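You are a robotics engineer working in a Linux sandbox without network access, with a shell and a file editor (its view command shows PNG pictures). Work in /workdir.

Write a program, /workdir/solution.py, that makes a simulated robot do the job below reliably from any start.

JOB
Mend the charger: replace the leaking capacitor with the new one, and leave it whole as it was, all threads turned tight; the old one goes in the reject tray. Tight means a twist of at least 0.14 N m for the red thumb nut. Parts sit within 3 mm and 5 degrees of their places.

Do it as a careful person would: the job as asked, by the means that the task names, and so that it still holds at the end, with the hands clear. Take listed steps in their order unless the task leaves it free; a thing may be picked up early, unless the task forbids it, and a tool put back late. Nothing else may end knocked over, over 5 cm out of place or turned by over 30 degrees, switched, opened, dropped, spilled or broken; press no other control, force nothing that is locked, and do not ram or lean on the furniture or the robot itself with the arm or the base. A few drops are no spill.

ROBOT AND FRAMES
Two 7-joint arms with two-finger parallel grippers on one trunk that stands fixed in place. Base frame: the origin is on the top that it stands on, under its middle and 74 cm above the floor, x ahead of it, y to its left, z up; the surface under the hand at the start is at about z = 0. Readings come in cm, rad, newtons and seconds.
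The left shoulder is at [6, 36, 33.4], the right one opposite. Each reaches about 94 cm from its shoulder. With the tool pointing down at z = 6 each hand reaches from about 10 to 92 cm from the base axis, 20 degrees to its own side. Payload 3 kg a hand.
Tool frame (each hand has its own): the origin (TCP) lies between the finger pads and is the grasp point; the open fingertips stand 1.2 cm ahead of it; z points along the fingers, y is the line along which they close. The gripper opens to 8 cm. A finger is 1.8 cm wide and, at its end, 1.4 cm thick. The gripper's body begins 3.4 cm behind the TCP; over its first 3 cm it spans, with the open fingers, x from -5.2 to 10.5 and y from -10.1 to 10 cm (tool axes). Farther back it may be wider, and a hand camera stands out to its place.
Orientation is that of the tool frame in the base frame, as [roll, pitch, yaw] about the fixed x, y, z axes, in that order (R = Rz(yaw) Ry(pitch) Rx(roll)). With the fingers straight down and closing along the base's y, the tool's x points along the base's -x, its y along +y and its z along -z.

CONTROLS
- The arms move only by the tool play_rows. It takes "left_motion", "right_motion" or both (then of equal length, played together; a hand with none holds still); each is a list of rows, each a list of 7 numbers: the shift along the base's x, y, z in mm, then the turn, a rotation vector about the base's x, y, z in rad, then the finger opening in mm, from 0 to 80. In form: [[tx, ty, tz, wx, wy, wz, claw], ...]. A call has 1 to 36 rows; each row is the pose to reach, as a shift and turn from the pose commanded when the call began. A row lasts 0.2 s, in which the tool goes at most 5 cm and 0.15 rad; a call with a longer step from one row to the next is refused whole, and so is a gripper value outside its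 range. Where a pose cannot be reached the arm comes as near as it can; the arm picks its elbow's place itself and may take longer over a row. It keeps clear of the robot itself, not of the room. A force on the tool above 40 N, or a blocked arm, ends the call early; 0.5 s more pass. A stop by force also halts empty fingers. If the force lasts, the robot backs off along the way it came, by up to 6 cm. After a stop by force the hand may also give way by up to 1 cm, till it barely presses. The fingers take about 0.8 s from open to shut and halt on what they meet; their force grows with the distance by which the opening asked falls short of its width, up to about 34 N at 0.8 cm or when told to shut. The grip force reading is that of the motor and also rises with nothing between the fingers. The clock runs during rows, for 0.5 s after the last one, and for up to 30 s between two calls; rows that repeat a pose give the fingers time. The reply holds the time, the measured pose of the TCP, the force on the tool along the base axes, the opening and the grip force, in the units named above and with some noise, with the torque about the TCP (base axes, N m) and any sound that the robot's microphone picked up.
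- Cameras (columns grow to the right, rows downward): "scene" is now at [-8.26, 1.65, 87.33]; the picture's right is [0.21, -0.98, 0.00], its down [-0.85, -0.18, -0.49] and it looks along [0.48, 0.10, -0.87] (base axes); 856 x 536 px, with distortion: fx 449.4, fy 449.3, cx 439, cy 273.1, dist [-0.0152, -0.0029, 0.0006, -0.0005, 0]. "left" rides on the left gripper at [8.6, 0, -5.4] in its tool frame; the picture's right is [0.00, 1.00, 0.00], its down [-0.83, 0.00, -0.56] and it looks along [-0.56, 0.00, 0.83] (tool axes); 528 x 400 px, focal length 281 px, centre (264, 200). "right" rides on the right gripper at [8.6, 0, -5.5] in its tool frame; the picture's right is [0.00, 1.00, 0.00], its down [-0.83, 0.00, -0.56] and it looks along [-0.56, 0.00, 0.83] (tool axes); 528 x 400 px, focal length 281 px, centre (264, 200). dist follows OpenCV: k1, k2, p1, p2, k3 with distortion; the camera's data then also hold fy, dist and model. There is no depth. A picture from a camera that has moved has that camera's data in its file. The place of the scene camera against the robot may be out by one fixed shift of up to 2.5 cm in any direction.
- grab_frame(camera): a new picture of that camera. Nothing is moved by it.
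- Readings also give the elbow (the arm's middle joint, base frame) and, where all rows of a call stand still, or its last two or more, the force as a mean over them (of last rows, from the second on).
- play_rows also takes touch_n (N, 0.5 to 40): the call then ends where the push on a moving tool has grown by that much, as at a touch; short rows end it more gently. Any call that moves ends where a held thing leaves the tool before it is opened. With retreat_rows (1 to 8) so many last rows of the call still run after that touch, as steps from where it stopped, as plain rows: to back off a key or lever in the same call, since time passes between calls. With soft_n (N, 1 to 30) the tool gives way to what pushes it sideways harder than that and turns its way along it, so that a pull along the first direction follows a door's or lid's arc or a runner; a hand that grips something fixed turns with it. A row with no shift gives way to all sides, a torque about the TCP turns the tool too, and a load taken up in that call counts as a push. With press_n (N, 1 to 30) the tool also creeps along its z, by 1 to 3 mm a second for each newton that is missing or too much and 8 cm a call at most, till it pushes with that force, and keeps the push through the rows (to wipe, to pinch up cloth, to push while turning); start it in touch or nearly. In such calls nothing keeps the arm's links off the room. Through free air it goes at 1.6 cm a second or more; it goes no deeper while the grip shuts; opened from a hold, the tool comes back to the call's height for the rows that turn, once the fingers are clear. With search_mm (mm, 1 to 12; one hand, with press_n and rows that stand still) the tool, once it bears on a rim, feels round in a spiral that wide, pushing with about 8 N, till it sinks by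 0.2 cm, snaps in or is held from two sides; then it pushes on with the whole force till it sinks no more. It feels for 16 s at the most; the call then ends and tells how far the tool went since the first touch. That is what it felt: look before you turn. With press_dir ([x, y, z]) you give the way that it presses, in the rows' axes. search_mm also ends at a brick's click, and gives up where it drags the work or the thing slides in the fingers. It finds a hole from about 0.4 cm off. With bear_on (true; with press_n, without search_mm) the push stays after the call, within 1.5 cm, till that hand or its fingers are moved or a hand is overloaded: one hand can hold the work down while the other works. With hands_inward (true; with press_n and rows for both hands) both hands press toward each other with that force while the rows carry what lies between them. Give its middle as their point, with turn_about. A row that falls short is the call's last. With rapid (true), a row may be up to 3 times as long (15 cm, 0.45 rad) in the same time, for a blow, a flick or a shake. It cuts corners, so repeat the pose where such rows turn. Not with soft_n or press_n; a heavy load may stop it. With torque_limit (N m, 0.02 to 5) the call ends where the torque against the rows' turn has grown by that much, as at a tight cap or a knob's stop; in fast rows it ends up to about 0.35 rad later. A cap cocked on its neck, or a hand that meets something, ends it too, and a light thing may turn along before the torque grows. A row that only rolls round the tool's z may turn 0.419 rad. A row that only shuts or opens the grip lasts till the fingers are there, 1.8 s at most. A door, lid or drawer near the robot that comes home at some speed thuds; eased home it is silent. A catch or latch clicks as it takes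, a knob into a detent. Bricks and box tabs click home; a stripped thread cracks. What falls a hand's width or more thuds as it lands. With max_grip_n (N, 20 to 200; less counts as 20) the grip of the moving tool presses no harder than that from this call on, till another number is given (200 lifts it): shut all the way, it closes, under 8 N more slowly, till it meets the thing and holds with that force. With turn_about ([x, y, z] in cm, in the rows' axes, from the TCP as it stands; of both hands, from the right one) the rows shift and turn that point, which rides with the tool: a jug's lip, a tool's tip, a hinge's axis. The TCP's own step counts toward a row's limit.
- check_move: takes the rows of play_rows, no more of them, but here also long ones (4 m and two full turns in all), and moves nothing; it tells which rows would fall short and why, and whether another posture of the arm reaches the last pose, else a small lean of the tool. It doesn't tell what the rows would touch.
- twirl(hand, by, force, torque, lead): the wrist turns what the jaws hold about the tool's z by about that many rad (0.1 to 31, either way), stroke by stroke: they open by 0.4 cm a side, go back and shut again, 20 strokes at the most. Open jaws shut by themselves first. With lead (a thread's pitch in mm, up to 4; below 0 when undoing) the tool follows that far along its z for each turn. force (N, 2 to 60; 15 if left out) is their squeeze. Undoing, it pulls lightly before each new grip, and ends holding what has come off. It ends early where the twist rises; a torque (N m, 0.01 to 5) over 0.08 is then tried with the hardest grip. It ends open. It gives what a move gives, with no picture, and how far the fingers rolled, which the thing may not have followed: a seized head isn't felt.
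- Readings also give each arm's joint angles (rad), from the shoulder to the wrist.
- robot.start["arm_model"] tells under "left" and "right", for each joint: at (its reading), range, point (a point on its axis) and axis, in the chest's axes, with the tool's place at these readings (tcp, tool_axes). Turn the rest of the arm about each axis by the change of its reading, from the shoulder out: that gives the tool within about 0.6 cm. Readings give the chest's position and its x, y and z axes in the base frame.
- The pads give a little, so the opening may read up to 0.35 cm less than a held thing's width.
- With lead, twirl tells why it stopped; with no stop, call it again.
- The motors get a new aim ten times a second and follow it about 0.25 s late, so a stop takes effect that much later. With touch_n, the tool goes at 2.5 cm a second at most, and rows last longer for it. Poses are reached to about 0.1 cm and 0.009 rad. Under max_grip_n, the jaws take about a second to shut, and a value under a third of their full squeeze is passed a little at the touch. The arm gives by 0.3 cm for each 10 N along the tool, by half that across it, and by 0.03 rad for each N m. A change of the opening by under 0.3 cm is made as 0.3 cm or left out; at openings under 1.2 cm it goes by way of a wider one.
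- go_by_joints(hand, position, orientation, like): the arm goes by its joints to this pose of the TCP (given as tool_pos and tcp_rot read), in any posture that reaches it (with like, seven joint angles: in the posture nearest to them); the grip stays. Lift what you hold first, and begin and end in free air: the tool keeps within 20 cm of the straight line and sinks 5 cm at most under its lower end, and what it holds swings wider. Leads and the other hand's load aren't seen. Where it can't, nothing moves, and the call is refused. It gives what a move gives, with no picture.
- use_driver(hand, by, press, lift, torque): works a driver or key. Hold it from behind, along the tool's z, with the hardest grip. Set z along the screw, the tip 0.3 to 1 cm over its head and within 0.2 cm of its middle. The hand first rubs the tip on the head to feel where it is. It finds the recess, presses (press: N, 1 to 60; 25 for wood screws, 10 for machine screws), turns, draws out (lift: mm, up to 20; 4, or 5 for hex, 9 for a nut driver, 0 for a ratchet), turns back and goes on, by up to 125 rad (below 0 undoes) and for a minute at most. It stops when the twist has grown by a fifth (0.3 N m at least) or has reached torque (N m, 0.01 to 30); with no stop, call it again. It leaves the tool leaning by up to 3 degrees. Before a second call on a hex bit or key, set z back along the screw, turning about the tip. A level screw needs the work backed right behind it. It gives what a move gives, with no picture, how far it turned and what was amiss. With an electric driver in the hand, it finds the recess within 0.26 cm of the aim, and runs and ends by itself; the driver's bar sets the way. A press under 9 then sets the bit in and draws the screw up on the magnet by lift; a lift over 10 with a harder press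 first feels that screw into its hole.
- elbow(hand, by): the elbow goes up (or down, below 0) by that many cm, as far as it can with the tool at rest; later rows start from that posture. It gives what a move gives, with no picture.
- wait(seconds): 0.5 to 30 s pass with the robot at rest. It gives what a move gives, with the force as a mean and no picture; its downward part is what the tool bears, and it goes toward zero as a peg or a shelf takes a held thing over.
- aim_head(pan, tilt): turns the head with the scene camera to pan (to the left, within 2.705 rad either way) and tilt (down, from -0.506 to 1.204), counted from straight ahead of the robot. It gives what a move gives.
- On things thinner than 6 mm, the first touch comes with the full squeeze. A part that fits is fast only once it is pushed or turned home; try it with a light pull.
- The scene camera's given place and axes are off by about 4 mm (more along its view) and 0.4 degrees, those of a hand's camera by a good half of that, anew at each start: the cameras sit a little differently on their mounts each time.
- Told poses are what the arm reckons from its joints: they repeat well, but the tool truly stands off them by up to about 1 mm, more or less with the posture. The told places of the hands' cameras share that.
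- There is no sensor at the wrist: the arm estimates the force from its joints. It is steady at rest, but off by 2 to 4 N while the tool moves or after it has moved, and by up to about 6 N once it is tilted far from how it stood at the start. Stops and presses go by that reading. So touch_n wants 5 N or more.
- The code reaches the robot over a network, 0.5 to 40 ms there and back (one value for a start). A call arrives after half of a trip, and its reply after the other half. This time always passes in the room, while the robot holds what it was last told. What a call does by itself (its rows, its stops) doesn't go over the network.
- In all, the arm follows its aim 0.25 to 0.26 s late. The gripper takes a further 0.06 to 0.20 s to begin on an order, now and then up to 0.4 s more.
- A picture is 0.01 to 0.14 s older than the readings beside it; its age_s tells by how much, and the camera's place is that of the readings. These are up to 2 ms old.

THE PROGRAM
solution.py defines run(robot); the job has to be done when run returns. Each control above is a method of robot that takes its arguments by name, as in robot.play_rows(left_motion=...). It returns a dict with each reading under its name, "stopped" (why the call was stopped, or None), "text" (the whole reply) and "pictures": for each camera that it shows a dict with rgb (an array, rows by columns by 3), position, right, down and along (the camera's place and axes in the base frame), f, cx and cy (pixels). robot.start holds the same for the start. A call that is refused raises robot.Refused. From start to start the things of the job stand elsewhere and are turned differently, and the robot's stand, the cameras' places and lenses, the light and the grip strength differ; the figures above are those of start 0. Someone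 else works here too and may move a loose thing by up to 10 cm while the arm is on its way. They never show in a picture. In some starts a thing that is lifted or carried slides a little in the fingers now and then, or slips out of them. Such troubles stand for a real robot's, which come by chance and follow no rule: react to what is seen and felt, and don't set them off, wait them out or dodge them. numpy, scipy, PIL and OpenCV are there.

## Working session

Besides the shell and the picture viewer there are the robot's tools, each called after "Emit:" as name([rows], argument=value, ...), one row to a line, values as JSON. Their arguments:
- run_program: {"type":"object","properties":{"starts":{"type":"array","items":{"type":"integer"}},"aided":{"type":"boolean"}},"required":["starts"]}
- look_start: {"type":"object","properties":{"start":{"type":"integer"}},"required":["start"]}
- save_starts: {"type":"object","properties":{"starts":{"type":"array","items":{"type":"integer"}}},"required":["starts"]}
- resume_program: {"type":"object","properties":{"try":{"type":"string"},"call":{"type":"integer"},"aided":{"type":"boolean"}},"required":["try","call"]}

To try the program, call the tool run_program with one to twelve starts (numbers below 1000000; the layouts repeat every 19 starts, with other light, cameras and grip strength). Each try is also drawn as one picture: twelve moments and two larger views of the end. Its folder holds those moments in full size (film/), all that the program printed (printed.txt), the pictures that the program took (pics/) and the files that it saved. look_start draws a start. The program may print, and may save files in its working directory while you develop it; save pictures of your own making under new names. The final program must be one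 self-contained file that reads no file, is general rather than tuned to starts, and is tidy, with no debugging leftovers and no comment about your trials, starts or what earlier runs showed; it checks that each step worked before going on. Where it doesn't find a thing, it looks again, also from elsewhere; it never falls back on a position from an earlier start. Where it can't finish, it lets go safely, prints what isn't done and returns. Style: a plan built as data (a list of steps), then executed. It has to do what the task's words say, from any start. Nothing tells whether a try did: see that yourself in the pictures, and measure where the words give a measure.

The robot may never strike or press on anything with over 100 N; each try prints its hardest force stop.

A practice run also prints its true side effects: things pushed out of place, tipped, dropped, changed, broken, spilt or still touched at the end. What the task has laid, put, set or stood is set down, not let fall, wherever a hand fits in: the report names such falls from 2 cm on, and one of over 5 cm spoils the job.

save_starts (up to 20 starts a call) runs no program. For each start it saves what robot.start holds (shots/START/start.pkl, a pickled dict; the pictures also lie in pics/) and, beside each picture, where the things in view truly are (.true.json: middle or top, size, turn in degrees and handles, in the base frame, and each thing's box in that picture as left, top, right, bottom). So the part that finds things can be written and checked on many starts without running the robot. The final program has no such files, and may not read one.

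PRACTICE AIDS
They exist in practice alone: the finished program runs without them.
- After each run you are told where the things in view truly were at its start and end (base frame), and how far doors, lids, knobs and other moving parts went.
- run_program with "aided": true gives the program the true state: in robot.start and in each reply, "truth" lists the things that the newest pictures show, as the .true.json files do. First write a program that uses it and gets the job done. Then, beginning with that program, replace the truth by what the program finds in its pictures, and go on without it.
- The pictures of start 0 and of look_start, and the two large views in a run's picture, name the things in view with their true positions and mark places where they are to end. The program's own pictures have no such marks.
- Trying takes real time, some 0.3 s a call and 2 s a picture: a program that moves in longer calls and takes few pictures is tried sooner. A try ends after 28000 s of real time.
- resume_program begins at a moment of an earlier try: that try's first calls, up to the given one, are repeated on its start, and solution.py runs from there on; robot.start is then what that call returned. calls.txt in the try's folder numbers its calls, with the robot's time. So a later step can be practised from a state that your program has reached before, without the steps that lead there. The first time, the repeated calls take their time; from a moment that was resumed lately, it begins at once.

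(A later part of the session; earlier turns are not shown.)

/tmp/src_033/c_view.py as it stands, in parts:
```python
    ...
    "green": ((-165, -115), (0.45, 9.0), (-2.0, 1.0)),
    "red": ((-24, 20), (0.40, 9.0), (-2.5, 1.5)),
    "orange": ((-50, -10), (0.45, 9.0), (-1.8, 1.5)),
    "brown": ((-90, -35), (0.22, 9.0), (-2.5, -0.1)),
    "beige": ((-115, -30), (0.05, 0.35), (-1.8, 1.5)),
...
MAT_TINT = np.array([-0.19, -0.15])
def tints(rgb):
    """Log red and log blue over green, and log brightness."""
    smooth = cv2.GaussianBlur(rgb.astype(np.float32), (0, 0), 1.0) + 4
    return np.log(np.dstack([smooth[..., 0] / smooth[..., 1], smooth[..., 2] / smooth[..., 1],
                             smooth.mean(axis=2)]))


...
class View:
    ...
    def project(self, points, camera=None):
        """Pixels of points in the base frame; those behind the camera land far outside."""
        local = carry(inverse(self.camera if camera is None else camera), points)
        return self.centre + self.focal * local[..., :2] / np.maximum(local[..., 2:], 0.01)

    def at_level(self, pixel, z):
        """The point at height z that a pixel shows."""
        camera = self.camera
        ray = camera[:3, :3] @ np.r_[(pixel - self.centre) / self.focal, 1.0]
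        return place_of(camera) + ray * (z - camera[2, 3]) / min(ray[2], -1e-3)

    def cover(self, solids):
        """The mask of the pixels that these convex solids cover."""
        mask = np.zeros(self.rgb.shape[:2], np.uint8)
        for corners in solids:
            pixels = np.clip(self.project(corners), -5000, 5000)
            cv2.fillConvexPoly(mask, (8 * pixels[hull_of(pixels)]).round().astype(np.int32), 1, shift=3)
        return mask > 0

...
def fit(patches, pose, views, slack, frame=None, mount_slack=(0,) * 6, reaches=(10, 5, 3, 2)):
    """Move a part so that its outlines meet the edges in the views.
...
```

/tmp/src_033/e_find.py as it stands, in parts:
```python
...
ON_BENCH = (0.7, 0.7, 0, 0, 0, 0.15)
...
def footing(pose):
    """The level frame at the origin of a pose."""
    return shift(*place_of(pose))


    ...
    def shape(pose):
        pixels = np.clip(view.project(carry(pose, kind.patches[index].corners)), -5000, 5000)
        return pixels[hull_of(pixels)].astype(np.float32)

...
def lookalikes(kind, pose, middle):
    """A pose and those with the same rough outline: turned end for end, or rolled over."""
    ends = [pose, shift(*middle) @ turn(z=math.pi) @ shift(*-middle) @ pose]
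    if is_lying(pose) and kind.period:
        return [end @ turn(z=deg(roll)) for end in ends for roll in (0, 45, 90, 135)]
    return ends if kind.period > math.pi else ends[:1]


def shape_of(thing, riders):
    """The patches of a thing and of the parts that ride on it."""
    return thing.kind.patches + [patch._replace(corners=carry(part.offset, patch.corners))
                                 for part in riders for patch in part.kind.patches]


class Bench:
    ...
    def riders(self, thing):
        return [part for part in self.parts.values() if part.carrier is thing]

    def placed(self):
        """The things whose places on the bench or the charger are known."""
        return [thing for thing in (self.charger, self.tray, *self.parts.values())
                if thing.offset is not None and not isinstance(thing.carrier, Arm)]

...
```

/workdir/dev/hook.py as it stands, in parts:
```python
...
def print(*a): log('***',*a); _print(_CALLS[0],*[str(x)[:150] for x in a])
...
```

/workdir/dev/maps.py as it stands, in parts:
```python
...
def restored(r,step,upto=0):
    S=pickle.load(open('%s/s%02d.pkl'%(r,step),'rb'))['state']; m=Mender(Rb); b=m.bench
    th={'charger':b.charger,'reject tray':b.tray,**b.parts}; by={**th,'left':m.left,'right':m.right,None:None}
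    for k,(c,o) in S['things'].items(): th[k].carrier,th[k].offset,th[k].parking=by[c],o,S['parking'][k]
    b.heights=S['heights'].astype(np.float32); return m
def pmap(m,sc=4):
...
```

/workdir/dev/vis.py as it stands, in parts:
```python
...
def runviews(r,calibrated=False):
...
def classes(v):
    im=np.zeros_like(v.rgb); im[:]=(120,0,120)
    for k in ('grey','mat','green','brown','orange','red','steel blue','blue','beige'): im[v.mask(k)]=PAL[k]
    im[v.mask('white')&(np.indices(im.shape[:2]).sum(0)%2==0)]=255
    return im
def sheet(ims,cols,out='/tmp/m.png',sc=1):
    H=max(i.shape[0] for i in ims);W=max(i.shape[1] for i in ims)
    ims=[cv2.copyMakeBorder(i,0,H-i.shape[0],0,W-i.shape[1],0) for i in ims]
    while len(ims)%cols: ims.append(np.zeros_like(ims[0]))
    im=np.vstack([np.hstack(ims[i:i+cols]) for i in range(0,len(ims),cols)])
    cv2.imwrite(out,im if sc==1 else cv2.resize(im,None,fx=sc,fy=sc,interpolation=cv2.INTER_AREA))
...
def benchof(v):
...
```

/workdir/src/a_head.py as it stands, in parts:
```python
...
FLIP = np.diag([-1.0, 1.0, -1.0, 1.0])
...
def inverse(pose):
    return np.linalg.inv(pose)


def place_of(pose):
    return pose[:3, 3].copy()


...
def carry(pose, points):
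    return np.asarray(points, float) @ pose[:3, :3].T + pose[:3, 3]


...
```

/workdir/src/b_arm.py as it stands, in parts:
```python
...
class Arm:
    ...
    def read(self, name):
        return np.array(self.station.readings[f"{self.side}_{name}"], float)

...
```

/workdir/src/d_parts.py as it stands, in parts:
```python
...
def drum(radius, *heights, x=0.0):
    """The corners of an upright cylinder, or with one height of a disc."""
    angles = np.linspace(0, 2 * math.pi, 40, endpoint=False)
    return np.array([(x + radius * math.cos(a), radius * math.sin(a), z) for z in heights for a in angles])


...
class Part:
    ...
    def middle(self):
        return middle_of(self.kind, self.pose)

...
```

```bash
cd /workdir; cp -r src /tmp/src_035; cat dev/vis.py dev/see.py dev/maps.py dev/state.py dev/lg.sh; for s in 21 31 34 39 47; do echo == $s; grep -n '\*\*\*' runs/035_start$s/log.txt | cut -c1-170; done
```

```text
import sys,os; sys.path.insert(0,'/workdir/dev')
import glob as _g
exec(compile(''.join(open(_f).read() for _f in sorted(_g.glob('/workdir/src/*.py'))),'src','exec'),globals())
from ds import load,old,tr,glob,pickle
np.set_printoptions(precision=2,suppress=True,linewidth=200)
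class FakeArm:
    def __init__(s,side='right'): s.mount=np.zeros(6); s.white=None; s.side=side
def mkview(d,arm):
    arm.pose,arm.gap=d['pose'],d['gap']; v=View(d['pic'],arm); v.d=d; return v
def runviews(r,calibrated=False):
    arms={'left':FakeArm('left'),'right':FakeArm()}
    vs=[mkview(d,arms[d['side']]) for d in map(load,sorted(glob.glob(r+'/v*.pkl')))]
    for s,a in arms.items():
        p=[v for v in vs if v.arm is a]
        if p:
            a.white=p[-1].d.get('white'); 
            if a.white is None: a.white=mat_colour(p[0].rgb)
            if calibrated: a.mount=p[-1].d['mount']
    return vs
def oldview(f,arm,gap):
    p=old(f); cam=shift(*p['position']); cam[:3,:3]=np.array([p['right'],p['down'],p['along']]).T
    m=shift(8.6,0,-5.45); m[:3,:3]=np.array([[0,1,0],[-.8274,0,-.5617],[-.5617,0,.8274]]).T
    return mkview(dict(pic=p,pose=cam@inverse(m),gap=gap),arm)
def draw(v,items,sc=1,crop=None,reach=3):
    im=v.rgb[:,:,::-1].copy(); im[v.hidden]=im[v.hidden]//2+np.array([60,0,60],np.uint8)
    im=cv2.resize(im,None,fx=sc,fy=sc,interpolation=cv2.INTER_CUBIC); allp=[]
    for patches,pose in items:
        for patch,pts,px,n in outline(v,patches,pose):
            o=v.edges(px,n,patch.colour,patch.around,reach); allp.append(px)
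            for p,k in zip(px,o):
                c=(0,0,255) if not np.isfinite(k) else (0,255,0) if abs(k)<1.2 else (0,255,255)
                cv2.circle(im,tuple(((p+.5)*sc*8-4).round().astype(int).tolist()),8 if sc>1 else 5,c,-1,cv2.LINE_AA,3)
    if crop:
        c=(np.vstack(allp).mean(0) if allp else np.array([264,200]))*sc; w,h=crop
        im=cv2.getRectSubPix(im,(w,h),(float(np.clip(c[0],w/2,im.shape[1]-w/2)),float(np.clip(c[1],h/2,im.shape[0]-h/2))))
    return im
PAL={'mat':(90,140,90),'green':(0,255,0),'red':(0,0,255),'orange':(0,140,255),'beige':(120,220,240),'steel blue':(200,150,60),'blue':(255,0,0),'grey':(150,150,150),'white':(255,255,255),'brown':(0,60,110)}
def classes(v):
    im=np.zeros_like(v.rgb); im[:]=(120,0,120)
    for k in ('grey','mat','green','brown','orange','red','steel blue','blue','beige'): im[v.mask(k)]=PAL[k]
    im[v.mask('white')&(np.indices(im.shape[:2]).sum(0)%2==0)]=255
    return im
def sheet(ims,cols,out='/tmp/m.png',sc=1):
    H=max(i.shape[0] for i in ims);W=max(i.shape[1] for i in ims)
    ims=[cv2.copyMakeBorder(i,0,H-i.shape[0],0,W-i.shape[1],0) for i in ims]
    while len(ims)%cols: ims.append(np.zeros_like(ims[0]))
    im=np.vstack([np.hstack(ims[i:i+cols]) for i in range(0,len(ims),cols)])
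    cv2.imwrite(out,im if sc==1 else cv2.resize(im,None,fx=sc,fy=sc,interpolation=cv2.INTER_AREA))
def label(im,t): cv2.putText(im,t,(4,14),0,0.5,(0,255,255),1); return im
def dims(model,P0,obs,fixed=(),iters=(8,5,3,3)):
    "obs: list of [views,pose,slack]; refines the dimensions and the poses together"
    keys=[k for k in P0 if k not in fixed]; n=len(obs); mk=lambda P:model(type('P',(),P)); P0=dict(P0)
    for reach in iters:
        rows=[];rhs=[];M=mk(P0); Md={key:mk({**P0,key:P0[key]+.01}) for key in keys}
        for i,(vs,pose,slack) in enumerate(obs):
            for v in vs:
                for patch,pts,px,nr in outline(v,M,pose):
                    o=v.edges(px,nr,patch.colour,patch.around,reach); g=np.isfinite(o); pts,px,nr,o=pts[g],px[g],nr[g],o[g]
                    if not len(o): continue
                    k=[j for j,m in enumerate(M) if m is patch][0]; J=np.zeros((len(o),len(keys)+6*n))
                    lo,hi=patch.corners.min(0),patch.corners.max(0); fr=(pts-lo)/np.maximum(hi-lo,1e-9)
                    for j,key in enumerate(keys):
                        c2=Md[key][k].corners; l2,h2=c2.min(0),c2.max(0)
                        J[:,j]=((v.project(carry(pose,l2+fr*(h2-l2)))-px)*nr).sum(1)/.01
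                    for a in range(6):
                        d=np.zeros(6);d[a]=1e-3; J[:,len(keys)+6*i+a]=((v.project(carry(pose@nudge(d),pts))-px)*nr).sum(1)/1e-3
                    w=1/np.sqrt(1+(o/(reach/4))**2); rows.append(J*w[:,None]); rhs.append(o*w)
        pri=np.r_[[.3]*len(keys),np.concatenate([np.maximum(o[2],1e-6) for o in obs])]
        A=np.vstack(rows+[np.diag(1/pri)]);b=np.r_[np.concatenate(rhs),np.zeros(len(pri))]
        x=np.linalg.lstsq(A,b,rcond=None)[0]
        for j,k in enumerate(keys): P0[k]=round(float(P0[k]+x[j]),3)
        for i,o in enumerate(obs): o[1]=o[1]@nudge(x[len(keys)+6*i:][:6])
    print('rms %.2f'%np.std(b-A@x),P0); return mk(P0)
def benchof(v):
    "Bench as the program knew it when the picture was taken"
    b=Bench(); th={'charger':b.charger,'reject tray':b.tray,**b.parts}; s=v.d['state']
    class A(Arm):
        pose=v.tool
        def __init__(s): pass
    arm=A(); by={**th,'left':arm,'right':arm,None:None}
    for k,(c,o) in s['things'].items(): th[k].carrier,th[k].offset=by[c],o
    b.th=th; b.held=[p for k,p in th.items() if s['things'][k][0]==v.d['side']]; return b
# see.py RUN call... : the pictures taken at (or next after) these calls, with the believed state drawn
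exec(open('/workdir/dev/vis.py').read())
def at(r,calls):
    vs=runviews('/workdir/runs/'+r,True); out=[]
    for c in calls:
        v=next(v for v in vs if v.d['call']>=c); v.arm=FakeArm(v.d['side']); v.arm.mount,v.arm.white=v.d['mount'],v.d['white'] if v.d['white'] is not None else mat_colour(v.rgb); out.append(v)
    return out
if __name__=='__main__' and len(sys.argv)>2:
    ims=[]
    for a in sys.argv[1:]:
        if '_' in a: r=a; continue
        v=at(r,[int(a)])[0]; ims.append(label(v.rgb[:,:,::-1].copy(),'%s %d %s'%(r[-2:],v.d['call'],v.d['tag'][:28])))
    sheet(ims,3 if len(ims)>4 else 2,sc=.8 if len(ims)>4 else 1)
__name__='x'
exec(open('/workdir/dev/park.py').read())
def restored(r,step,upto=0):
    S=pickle.load(open('%s/s%02d.pkl'%(r,step),'rb'))['state']; m=Mender(Rb); b=m.bench
    th={'charger':b.charger,'reject tray':b.tray,**b.parts}; by={**th,'left':m.left,'right':m.right,None:None}
    for k,(c,o) in S['things'].items(): th[k].carrier,th[k].offset,th[k].parking=by[c],o,S['parking'][k]
    b.heights=S['heights'].astype(np.float32); return m
def pmap(m,sc=4):
    im=topmap(m,sc); H,W=im.shape[:2]
    px=lambda p:(np.array([W,H])-((p[:,:2]-CORNER)/CELL+.5)[:,::-1]*sc).astype(np.int32)
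    for p in m.bench.parts.values():
        if p.parking is not None:
            s=np.vstack(solids_of(p.kind,p.parking)); cv2.polylines(im,[px(s[hull_of(s[:,:2])])],True,(255,255,255),1)
    for c,r in(((6,-36),NEAREST),((6,-36),80),((6,36),17)): cv2.circle(im,px(np.array([c]))[0].tolist(),int(r/CELL*sc),(0,255,0),1)
    return im[int(10*sc):,int(10*sc):-int(20*sc)]
# state.py RUN STEP -> dev/st.py with the state embedded; prints the call to resume at
import sys,pickle,base64,zlib
r,i=sys.argv[1],int(sys.argv[2]); S=pickle.load(open('%s/s%02d.pkl'%(r,i),'rb'))
open('/workdir/dev/st.py','w').write('STATE=%r\n'%base64.b64encode(zlib.compress(pickle.dumps(S)))); print('resume',r,'call',S['call'])
#!/bin/bash
# lg.sh RUN from to : log lines by call number
awk -v a=$2 -v b=$3 '{n=substr($1,2)+0; if(n>=a&&n<=b) print}' /workdir/runs/$1/log.txt | sed -e 's/^\[\([0-9]*\) [0-9]*\] */\1 /' -e 's/  */ /g' -e 's/stopped in row [0-9]* ([a-z]* hand): //' -e 's/While trying to [^:]*: //' -e 's/ tilt0.0//' -e 's/out of reach, approached as far as the arm can/OOR/' | cut -c1-${4:-170}
== 21
14:[57 241] *** While trying to undo the first thumb nut: the first nut was not seen in the fingers.
81:[259 694] *** While trying to put the board back: the board slipped out of the fingers.
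146:[429 1046] *** While trying to turn the first thumb nut tight: the first nut slipped out of the fingers.
153:[478 1112] *** While trying to turn the first thumb nut tight: the first nut is nowhere to be seen.
156:[499 1140] *** While trying to turn the first thumb nut tight: go_by_joints was refused: it found no way there; nothing moved.
164:[582 1258] *** While trying to turn the first thumb nut tight: the first nut was not seen clearly.
165:[582 1258] *** Not done: turn the first thumb nut tight; take the hands away.
== 31
127:[381 862] *** While trying to turn the second thumb nut tight: the second nut is not where it was.
133:[408 906] *** While trying to turn the second thumb nut tight: the second nut was not seen in the fingers.
134:[411 909] *** While trying to turn the second thumb nut tight: the second nut was not seen in the fingers.
135:[414 912] *** While trying to turn the second thumb nut tight: the second nut was not seen in the fingers.
136:[414 912] *** Not done: turn the second thumb nut tight; turn the first thumb nut tight; take the hands away.
138:[417 915] *** While trying to let go: the second nut was not seen in the fingers.
139:[420 918] *** While trying to let go: the second nut was not seen in the fingers.
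140:[423 921] *** While trying to let go: the second nut was not seen in the fingers.
141:[426 924] *** While trying to let go: the second nut was not seen in the fingers.
== 34
24:[87 443] *** While trying to undo the second thumb nut: the second nut slipped out of the fingers.
31:[107 459] *** While trying to undo the second thumb nut: the second nut slipped out of the fingers.
37:[134 484] *** While trying to undo the second thumb nut: the second nut was not seen in the fingers.
98:[329 759] *** While trying to put the board back: the board is not where it was.
101:[342 772] *** While trying to put the board back: neither hand can get at the board.
105:[349 779] *** While trying to put the board back: neither hand can get at the board.
108:[355 785] *** While trying to put the board back: neither hand can get at the board.
109:[355 785] *** Not done: put the board back; put the second sleeve back; put the first sleeve back; put the guard back; turn the second thumb nut tight; turn the first
== 39
59:[191 593] *** While trying to put the leaking capacitor in the reject tray: go_by_joints was refused: it found no way there; nothing moved.
61:[193 595] *** While trying to put the leaking capacitor in the reject tray: go_by_joints was refused: it found no way there; nothing moved.
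62:[194 596] *** While trying to put the leaking capacitor in the reject tray: go_by_joints was refused: it found no way there; nothing moved.
63:[195 597] *** While trying to put the leaking capacitor in the reject tray: go_by_joints was refused: it found no way there; nothing moved.
64:[195 597] *** Not done: put the leaking capacitor in the reject tray; plug in the new capacitor; put the board back; put the second sleeve back; put the first sleeve b
67:[197 600] *** While trying to let go: go_by_joints was refused: it found no way there; nothing moved.
68:[198 601] *** While trying to let go: go_by_joints was refused: it found no way there; nothing moved.
69:[199 602] *** While trying to let go: go_by_joints was refused: it found no way there; nothing moved.
70:[200 603] *** While trying to let go: go_by_joints was refused: it found no way there; nothing moved.
== 47
39:[123 493] *** While trying to lift off the first sleeve: the first sleeve slipped out of the fingers.
66:[210 605] *** While trying to put the leaking capacitor in the reject tray: the old capacitor slipped out of the fingers.
173:[577 1412] *** The charger is mended.
```

```bash
cd /workdir; cat dev/park.py; bash dev/lg.sh 035_start34 318 356 150; python3 - <<'E'
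exec(open('/workdir/dev/maps.py').read())
ims=[pmap(restored('runs/035_start%d'%s,11)) for s in (34,21,31)]
sheet(ims,3,out='/tmp/a.png')
E
python3 dev/see.py 035_start34 329 335 341 348; ls runs/035_start34 | grep -v '^[vs][0-9]'
```

```text
exec(open('/workdir/dev/vis.py').read())
import time
S=pickle.load(open('/workdir/runs/019_start2/s00.pkl','rb'))
class Rb:
    start={'arm_model':S['arm_model'],'chest position':[0,0,33.4],'left_finger_gap':8,'right_finger_gap':8}
def mender(r,n=11):
    vs=runviews(r)[:n]; m=Mender(Rb); b=m.bench; [b.note(v) for v in vs]
    for t in (b.charger,b.tray,b.parts['new capacitor']):
        for v in vs:
            if t.offset is None: t.offset=b.recognise(t,v)
    return m,vs
def topmap(m,sc=3):
    h=m.bench.relief(); im=cv2.applyColorMap((np.minimum(h,12)*21).astype(np.uint8),cv2.COLORMAP_JET)
    return cv2.resize(im[::-1,::-1],None,fx=sc,fy=sc,interpolation=cv2.INTER_NEAREST)
if __name__=='__main__':
  ims=[]
  for r in sorted(glob.glob('runs/018*'))+sorted(glob.glob('runs/019*')):
    m,vs=mender(r); b=m.bench; out=[]
    t0=time.time(); m.right.can_reach=lambda t:True; m.share_out_the_mat()
    for n,p in b.parts.items():
        if n=='old capacitor': continue
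        out.append('NONE '+n if p.parking is None else '%s%d,%d,%d'%(n[0],*place_of(p.parking)[:2].round(),round(math.degrees(yaw_of(p.parking)))))
        if p.parking is not None and n!='new capacitor': p.carrier,p.offset=None,p.parking
    print(r,out,'%.1fs'%(time.time()-t0)); ims.append(label(topmap(m,sc=2),r))
  sheet(ims,4)
319 STEP 11 put the board back j [0.9 0.5 0.2 0.2]
322 find charger [35.89 14.93 5.6 ] yaw90.0 err[-0.01 -0.07 0. ] true -90.0/0
325 find board [16.02 -5.02 1.2 ] yaw90.0 err[-0.08 -0.22 -0.1 ] true -90.0/0
326 choose_grasp right True [16.02 -5.02 1.8 ] yaw90 cost0.0
329 *** the board is not where it was.
333 find charger [35.87 14.94 5.6 ] yaw90.2 err[-0.03 -0.06 0. ] true -90.0/0
342 find board [ 8.36 -3.95 1.2 ] yaw81.7 err[-0.04 -0.15 -0.1 ] true -98.0/0
342 *** neither hand can get at the board.
344 elbow z18.02 F [1.0, 1.6, 0.8] gap 4.59 right hand OOR: row 1 
346 find charger [35.87 14.94 5.6 ] yaw90.1 err[-0.03 -0.06 0. ] true -90.0/0
349 find board [ 8.34 -3.95 1.2 ] yaw81.7 err[-0.06 -0.15 -0.1 ] true -98.0/0
349 *** neither hand can get at the board.
352 find charger [35.87 14.93 5.6 ] yaw90.1 err[-0.03 -0.07 0. ] true -90.0/0
355 find board [ 8.36 -3.95 1.2 ] yaw81.7 err[-0.04 -0.15 -0.1 ] true -98.0/0
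355 *** neither hand can get at the board.
355 *** Not done: put the board back; put the second sleeve back; put the first sleeve back; put the guard back; turn the second thumb nut tight; turn
355 STEP 99 let go j [ 1.2 -0.5 0.4 -0.3]
calls.txt
film
film.png
joints.txt
log.txt
pics
printed.txt
solution.py
```

View /tmp/a.png

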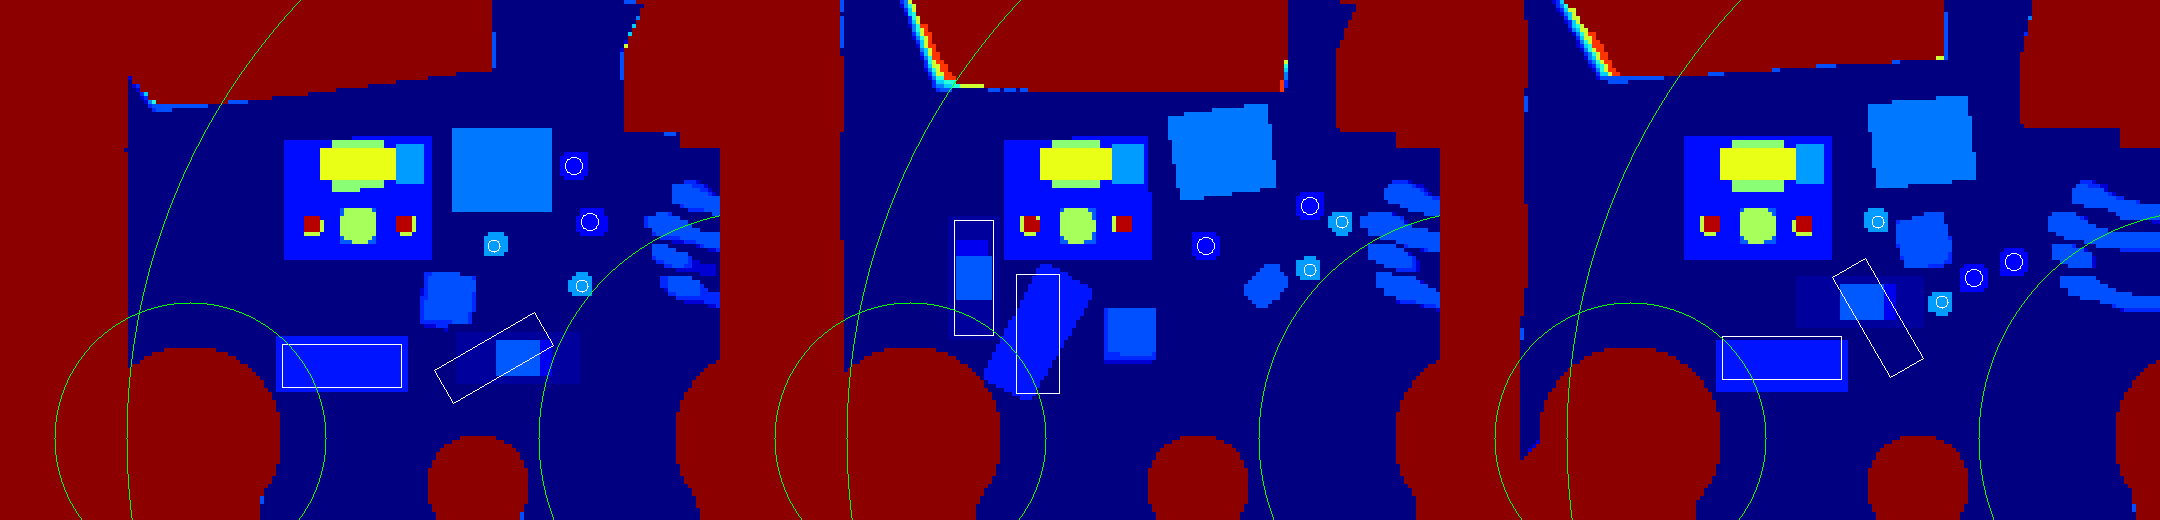

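View /tmp/m.png

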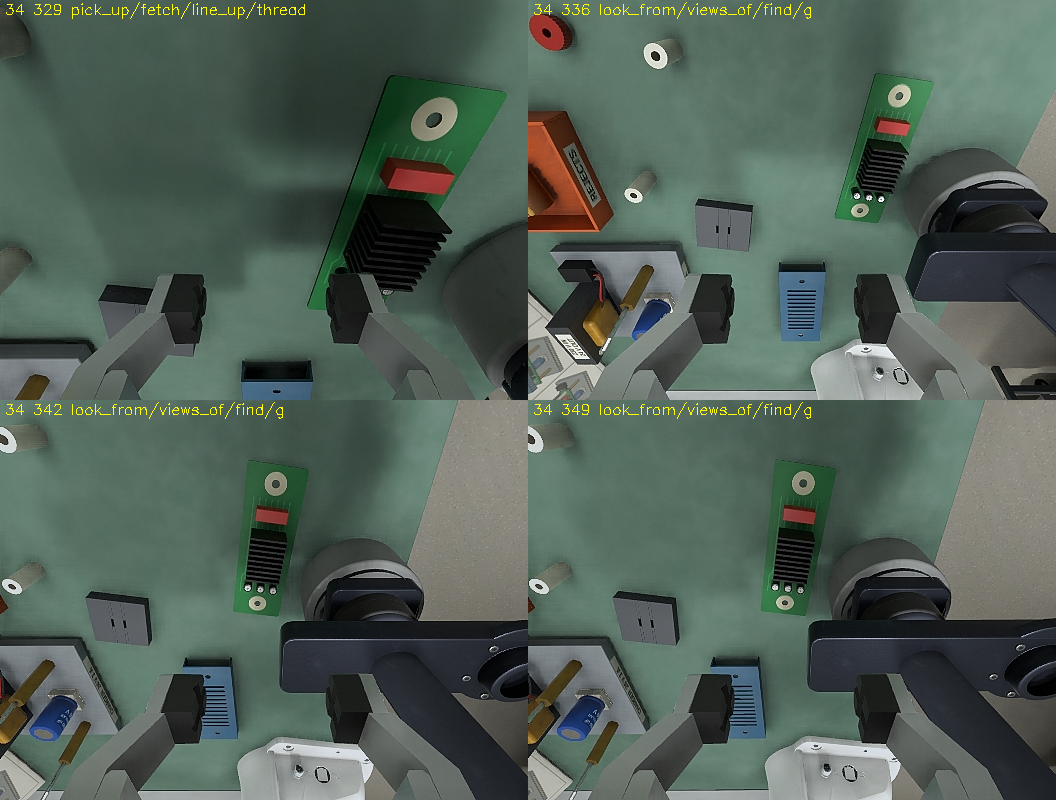

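```bash
cd /workdir; ls runs/035_start34/film; python3 - <<'E'
import cv2,glob
fs=sorted(glob.glob('/workdir/runs/035_start34/film/*'))
ims=[cv2.imread(f) for f in fs[-3:]]
print([i.shape for i in ims])
import numpy as np
h=min(i.shape[0] for i in ims)
cv2.imwrite('/tmp/m.png',np.hstack([cv2.resize(i,None,fx=520/i.shape[0],fy=520/i.shape[0]) for i in ims[-2:]]))
E
```

```text
00_0s.png
01_20s.png
02_32s.png
03_52s.png
04_130s.png
05_242s.png
06_325s.png
07_450s.png
08_528s.png
09_619s.png
10_689s.png
11_792s.png
[(400, 640, 3), (400, 640, 3), (400, 640, 3)]
```

View /tmp/m.png

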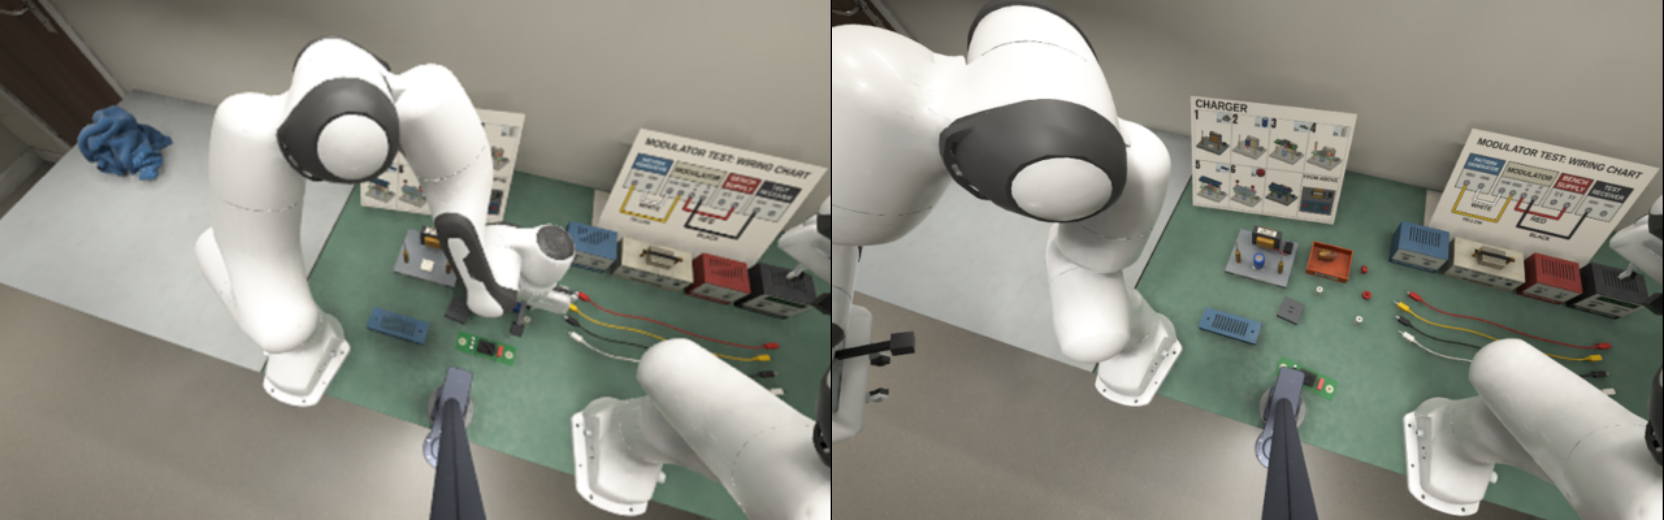

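```bash
cd /workdir; bash dev/lg.sh 035_start47 123 150 140 | grep -v play_rows; bash dev/lg.sh 035_start21 259 285 140 | grep -v play_rows; cat runs/035_start*/log.txt | grep ' confirm ' | sed -E 's/.*confirm (first |second )?([a-z ]+) d\[.* s([0-9.]+)/\2 \3/' | python3 -c "
import sys,collections,numpy as np
d=collections.defaultdict(list)
for l in sys.stdin:
    *n,s=l.split(); d[' '.join(n)].append(float(s))
for k,v in d.items(): print(k,len(v),np.percentile(v,[0,5,25,50]).round(2))"; cat dev/hue.py
```

```text
123 *** the first sleeve slipped out of the fingers.
133 triangulate first sleeve s0.96 [27.03 -7.06 1.66] yaw15.2 tilt0.3 err[0.03 0.04 0.06] true -96.0/0
135 elbow z18.04 F [-2.4, -0.8, -0.4] gap 0.61 right hand OOR: row 1 
137 find first sleeve [27.02 -7.04 1.66] yaw15.0 tilt0.3 err[0.02 0.06 0.06] true -96.0/0
138 choose_grasp right True [27.02 -7.04 2.26] yaw15 cost0.0
141 confirm first sleeve d[-0.07 -0.03 0. ] dyaw-0.9 s1.00
144 take hold[0.03 0. 2.21] rot[ 0.1 -0.1 0. ] gap1.36
148 gauge hold[ 0.01 -0.08 2.29] rot[ 0.1 -0.3 0. ] s0.24 [27.08 -6.92 17.3 ] yaw90.0 tilt0.2 err[ 0.08 0.08 -0. ] true -21.0/0
259 *** the board slipped out of the fingers.
261 elbow z17.60 F [-0.4, -1.4, -0.9] gap 2.09 right hand OOR: row 1 
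263 find charger [35.88 15.21 5.6 ] yaw90.7 err[-0.02 0.21 -0. ] true -90.0/0
272 triangulate board s0.88 [26.14 28.34 1.19] yaw-179.6 tilt0.7 err[ 0.04 0.14 -0.11] true 0.0/0
275 find board [26.15 28.35 1.19] yaw-179.6 tilt0.7 err[ 0.05 0.15 -0.11] true 0.0/0
276 choose_grasp right True [26.16 28.33 1.8 ] yaw-180 cost0.0
279 confirm board d[-0.04 -0.01 0. ] dyaw-0.1 s0.86
282 take hold[-0.02 0. 1.75] rot[ 0.5 -0. 0. ] gap2.98
285 gauge hold[-0.08 -0.01 1.7 ] rot[0.8 0.1 0.2] s0.18 [32.69 15.24 14.48] yaw91.2 tilt0.4 err[-0.01 0.14 -0.02] true -89.0/1
285 confirm charger d[ 0.23 -0.08 0. ] dyaw-0.0 s0.71
charger 152 [0.52 0.6  0.69 0.75]
reject tray 11 [0.42 0.45 0.52 0.61]
new capacitor 20 [0.44 0.45 0.52 0.57]
board 11 [0.85 0.85 0.85 0.86]
sleeve 21 [0.86 0.89 0.97 0.99]
guard 13 [0.76 0.8  0.87 0.9 ]
nut 21 [0.39 0.9  0.93 0.94]
old capacitor 2 [0.47 0.47 0.48 0.49]
__name__='x'; exec(open('/workdir/dev/see.py').read())
def hsl(v,m):
    t=tints(v.rgb)-v.arm.white; r,b=t[...,0][m]+MAT_TINT[0],t[...,1][m]+MAT_TINT[1]
    return np.c_[np.degrees(np.arctan2(b,r)),np.hypot(r,b),t[...,2][m]]
er=lambda m,k:cv2.erode((m).view(np.uint8),np.ones((k,k),np.uint8))>0
for r in sorted(glob.glob('runs/035*')):
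    A={'nut':[],'hand':[],'tray':[]}
    for v in runviews(r,True):
        if v.d['side']!='right': continue
        b=benchof(v); tag=v.d['tag']; st=v.d['step']
        if st in(15,16) and (tag.startswith('look_from/views_of/find') or tag.startswith('pick_up')):
            p=b.parts[PLAN[st].part]
            if p.carrier is None and p.offset is not None: A['nut'].append(hsl(v,er(v.cover(p.solids),7)&~v.hidden&v.mask('red')))
        if st==9 and tag.startswith('look_from/views_of/find') and b.parts['old capacitor'].carrier is not None: A['tray'].append(hsl(v,er(v.cover(b.tray.solids),7)&~v.hidden&(v.mask('red')|v.mask('orange'))))
    print(r[-2:],*['%s %s'%(k,np.percentile(np.vstack(a),[3,50,97],axis=0).T.round(1).tolist()) for k,a in A.items() if a])
ims=[]
for v in at('035_start47',[215,222,241,248,265,274]):
    t=[t for t in v.d['truth'] if t['name']=='leaking capacitor']
    c=tuple(v.project(np.array(t[0]['centre'])).tolist()) if t else (264,200)
    ims.append(np.vstack([cv2.getRectSubPix(i,(200,170),c) for i in(v.rgb[:,:,::-1].copy(),classes(v))]))
sheet(ims,6)
```

```bash
cd /workdir; cat > dev/hue2.py <<'E'
__name__='x'; exec(open('/workdir/dev/see.py').read())
def hsl(v,m):
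    t=tints(v.rgb)-v.arm.white; r,b=t[...,0][m]+MAT_TINT[0],t[...,1][m]+MAT_TINT[1]
    return np.c_[np.degrees(np.arctan2(b,r)),np.hypot(r,b),t[...,2][m]]
er=lambda m,k:cv2.erode((m).view(np.uint8),np.ones((k,k),np.uint8))>0
ims=[]
for r in sorted(glob.glob('runs/035*')):
    for v in runviews(r,True):
        if v.d['side']=='right' and v.d['step']==9 and v.d['tag'].startswith('detach'):
            p=benchof(v).parts['old capacitor']
            m=er(v.cover([carry(p.pose,drum(1.45,0,3.95))]),5)&~v.hidden&~v.cover([carry(p.pose,drum(1.5,3.95))])
            print(r[-2:],np.percentile(hsl(v,m),[10,50,90],axis=0).T.round(1).tolist())
            c=tuple(v.project(p.middle).tolist())
            ims.append(np.vstack([cv2.getRectSubPix(i,(130,150),c) for i in(v.rgb[:,:,::-1].copy(),classes(v))]))
            break
sheet(ims,12)
E
python3 dev/hue2.py
```

```text
21 [[-71.4, -54.2, -39.7], [0.2, 0.5, 0.8], [-1.0, -0.9, -0.6]]
30 [[-69.7, -49.7, -36.3], [0.2, 0.5, 0.8], [-0.9, -0.7, -0.4]]
31 [[-72.7, -55.2, -40.7], [0.2, 0.5, 0.8], [-1.1, -0.9, -0.6]]
33 [[-72.9, -53.8, -41.0], [0.2, 0.5, 0.8], [-1.3, -1.1, -0.8]]
34 [[-70.6, -52.2, -38.7], [0.2, 0.5, 0.8], [-1.1, -0.9, -0.6]]
36 [[-74.8, -57.1, -41.0], [0.2, 0.5, 0.8], [-1.4, -1.2, -0.8]]
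37 [[-71.9, -53.2, -37.7], [0.2, 0.5, 0.8], [-1.1, -1.0, -0.7]]
39 [[-70.8, -50.4, -37.8], [0.2, 0.6, 0.8], [-1.0, -0.9, -0.5]]
45 [[-73.5, -56.1, -41.9], [0.2, 0.6, 0.8], [-1.3, -1.1, -0.8]]
46 [[-69.9, -50.6, -35.3], [0.2, 0.5, 0.8], [-0.9, -0.7, -0.4]]
47 [[-73.1, -58.7, -40.6], [0.2, 0.5, 0.8], [-1.1, -0.9, -0.6]]
51 [[-71.9, -53.6, -38.3], [0.2, 0.5, 0.8], [-1.3, -1.1, -0.8]]
```

View /tmp/m.png

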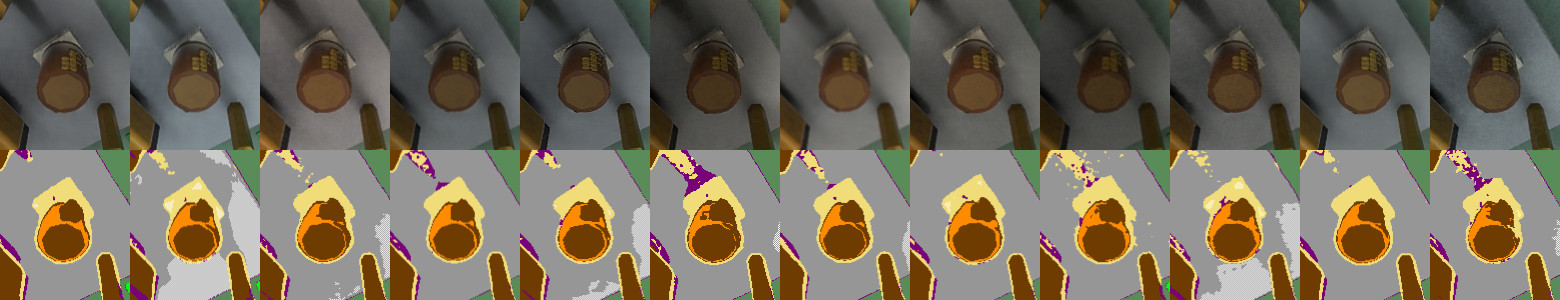

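```bash
cd /workdir; sed -i 's/"red": ((-24, 20)/"red": ((-18, 20)/; s/"orange": ((-50, -10)/"orange": ((-50, -16)/; s/"brown": ((-90, -35), (0.22, 9.0), (-2.5, -0.1))/"brown": ((-90, -28), (0.22, 9.0), (-2.5, 0.3))/' src/c_view.py; cat > dev/ev4.py <<'E'
__name__='x'; exec(open('/workdir/dev/see.py').read())
import collections
from multiprocessing import Pool
def one(r):
    out=[]
    for v in runviews(r,True):
        if not v.d['tag'].startswith('look_from/views_of/find'): continue
        b=benchof(v); v.arm.mount=v.d['mount']
        c=v.at_level(np.array([264,60.]),0)
        ths=[t for t in b.placed() if t.carrier is None]
        cam=place_of(v.camera)
        def off(t):
            size=np.linalg.norm(np.vstack(t.solids)[:,:2]-t.middle[:2],axis=1).max()
            return np.linalg.norm(carry(inverse(v.tool@FLIP),t.middle)[:2]-[3+size-8.6,0])
        t=min(ths,key=off)
        if off(t)>.5: continue
        f=max((fit(shape_of(t,b.riders(t)),p,[v],ON_BENCH,footing(p)) for p in lookalikes(t.kind,t.pose,t.middle)),key=lambda f:f.merit)
        out.append((t.name.split()[-1] if 'cap' not in t.name else t.name,round(f.support,2)))
    return out
d=collections.defaultdict(list)
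for o in Pool(6).map(one,sorted(glob.glob('runs/035*'))):
    for k,s in o: d[k].append(s)
for k,v in d.items(): print(k,len(v),np.sort(v)[:8],np.median(v))
E
python3 dev/ev4.py; nproc
```

```text
2Traceback (most recent call last):
  File "/workdir/dev/ev4.py", line 21, in <module>
    for o in Pool(6).map(one,sorted(glob.glob('runs/035*'))):
             ~~~~~~~~~~~^^^^^^^^^^^^^^^^^^^^^^^^^^^^^^^^^^^^
    return self._map_async(func, iterable, mapstar, chunksize).get()
           ~~~~~~~~~~~~~~~~~~~~~~~~~~~~~~~~~~~~~~~~~~~~~~~~~~~~~~~^^
    raise self._value
    put(task)
    ~~~^^^^^^
    self._send_bytes(_ForkingPickler.dumps(obj))
                     ~~~~~~~~~~~~~~~~~~~~~^^^^^
    cls(buf, protocol).dump(obj)
    ~~~~~~~~~~~~~~~~~~~~~~~^^^^^
_pickle.PicklingError: Can't pickle <function one at 0x7fb866dd1580>: import of module 'x' failed
```

```bash
cd /workdir; sed -i 's/Pool(6).map(one/map(one/' dev/ev4.py; time python3 dev/ev4.py
```

```text
charger 157 [0.62 0.65 0.67 0.69 0.69 0.7  0.7  0.72] 0.82
tray 23 [0.86 0.88 0.9  0.93 0.93 0.95 0.95 0.95] 0.96
new capacitor 23 [0.   0.   0.76 0.76 0.77 0.77 0.79 0.79] 0.82
board 17 [0.   0.   0.77 0.82 0.83 0.85 0.86 0.87] 0.87
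sleeve 21 [0.95 0.95 0.95 0.95 0.97 0.97 0.97 0.97] 0.97
guard 10 [0.91 0.93 0.97 0.98 0.98 0.99 0.99 1.  ] 0.985
nut 30 [0.   0.   0.   0.54 0.82 0.85 0.85 0.86] 0.9
old capacitor 2 [0.43 0.84] 0.635
real	0m43.660s
user	0m43.474s
sys	0m0.368s
```

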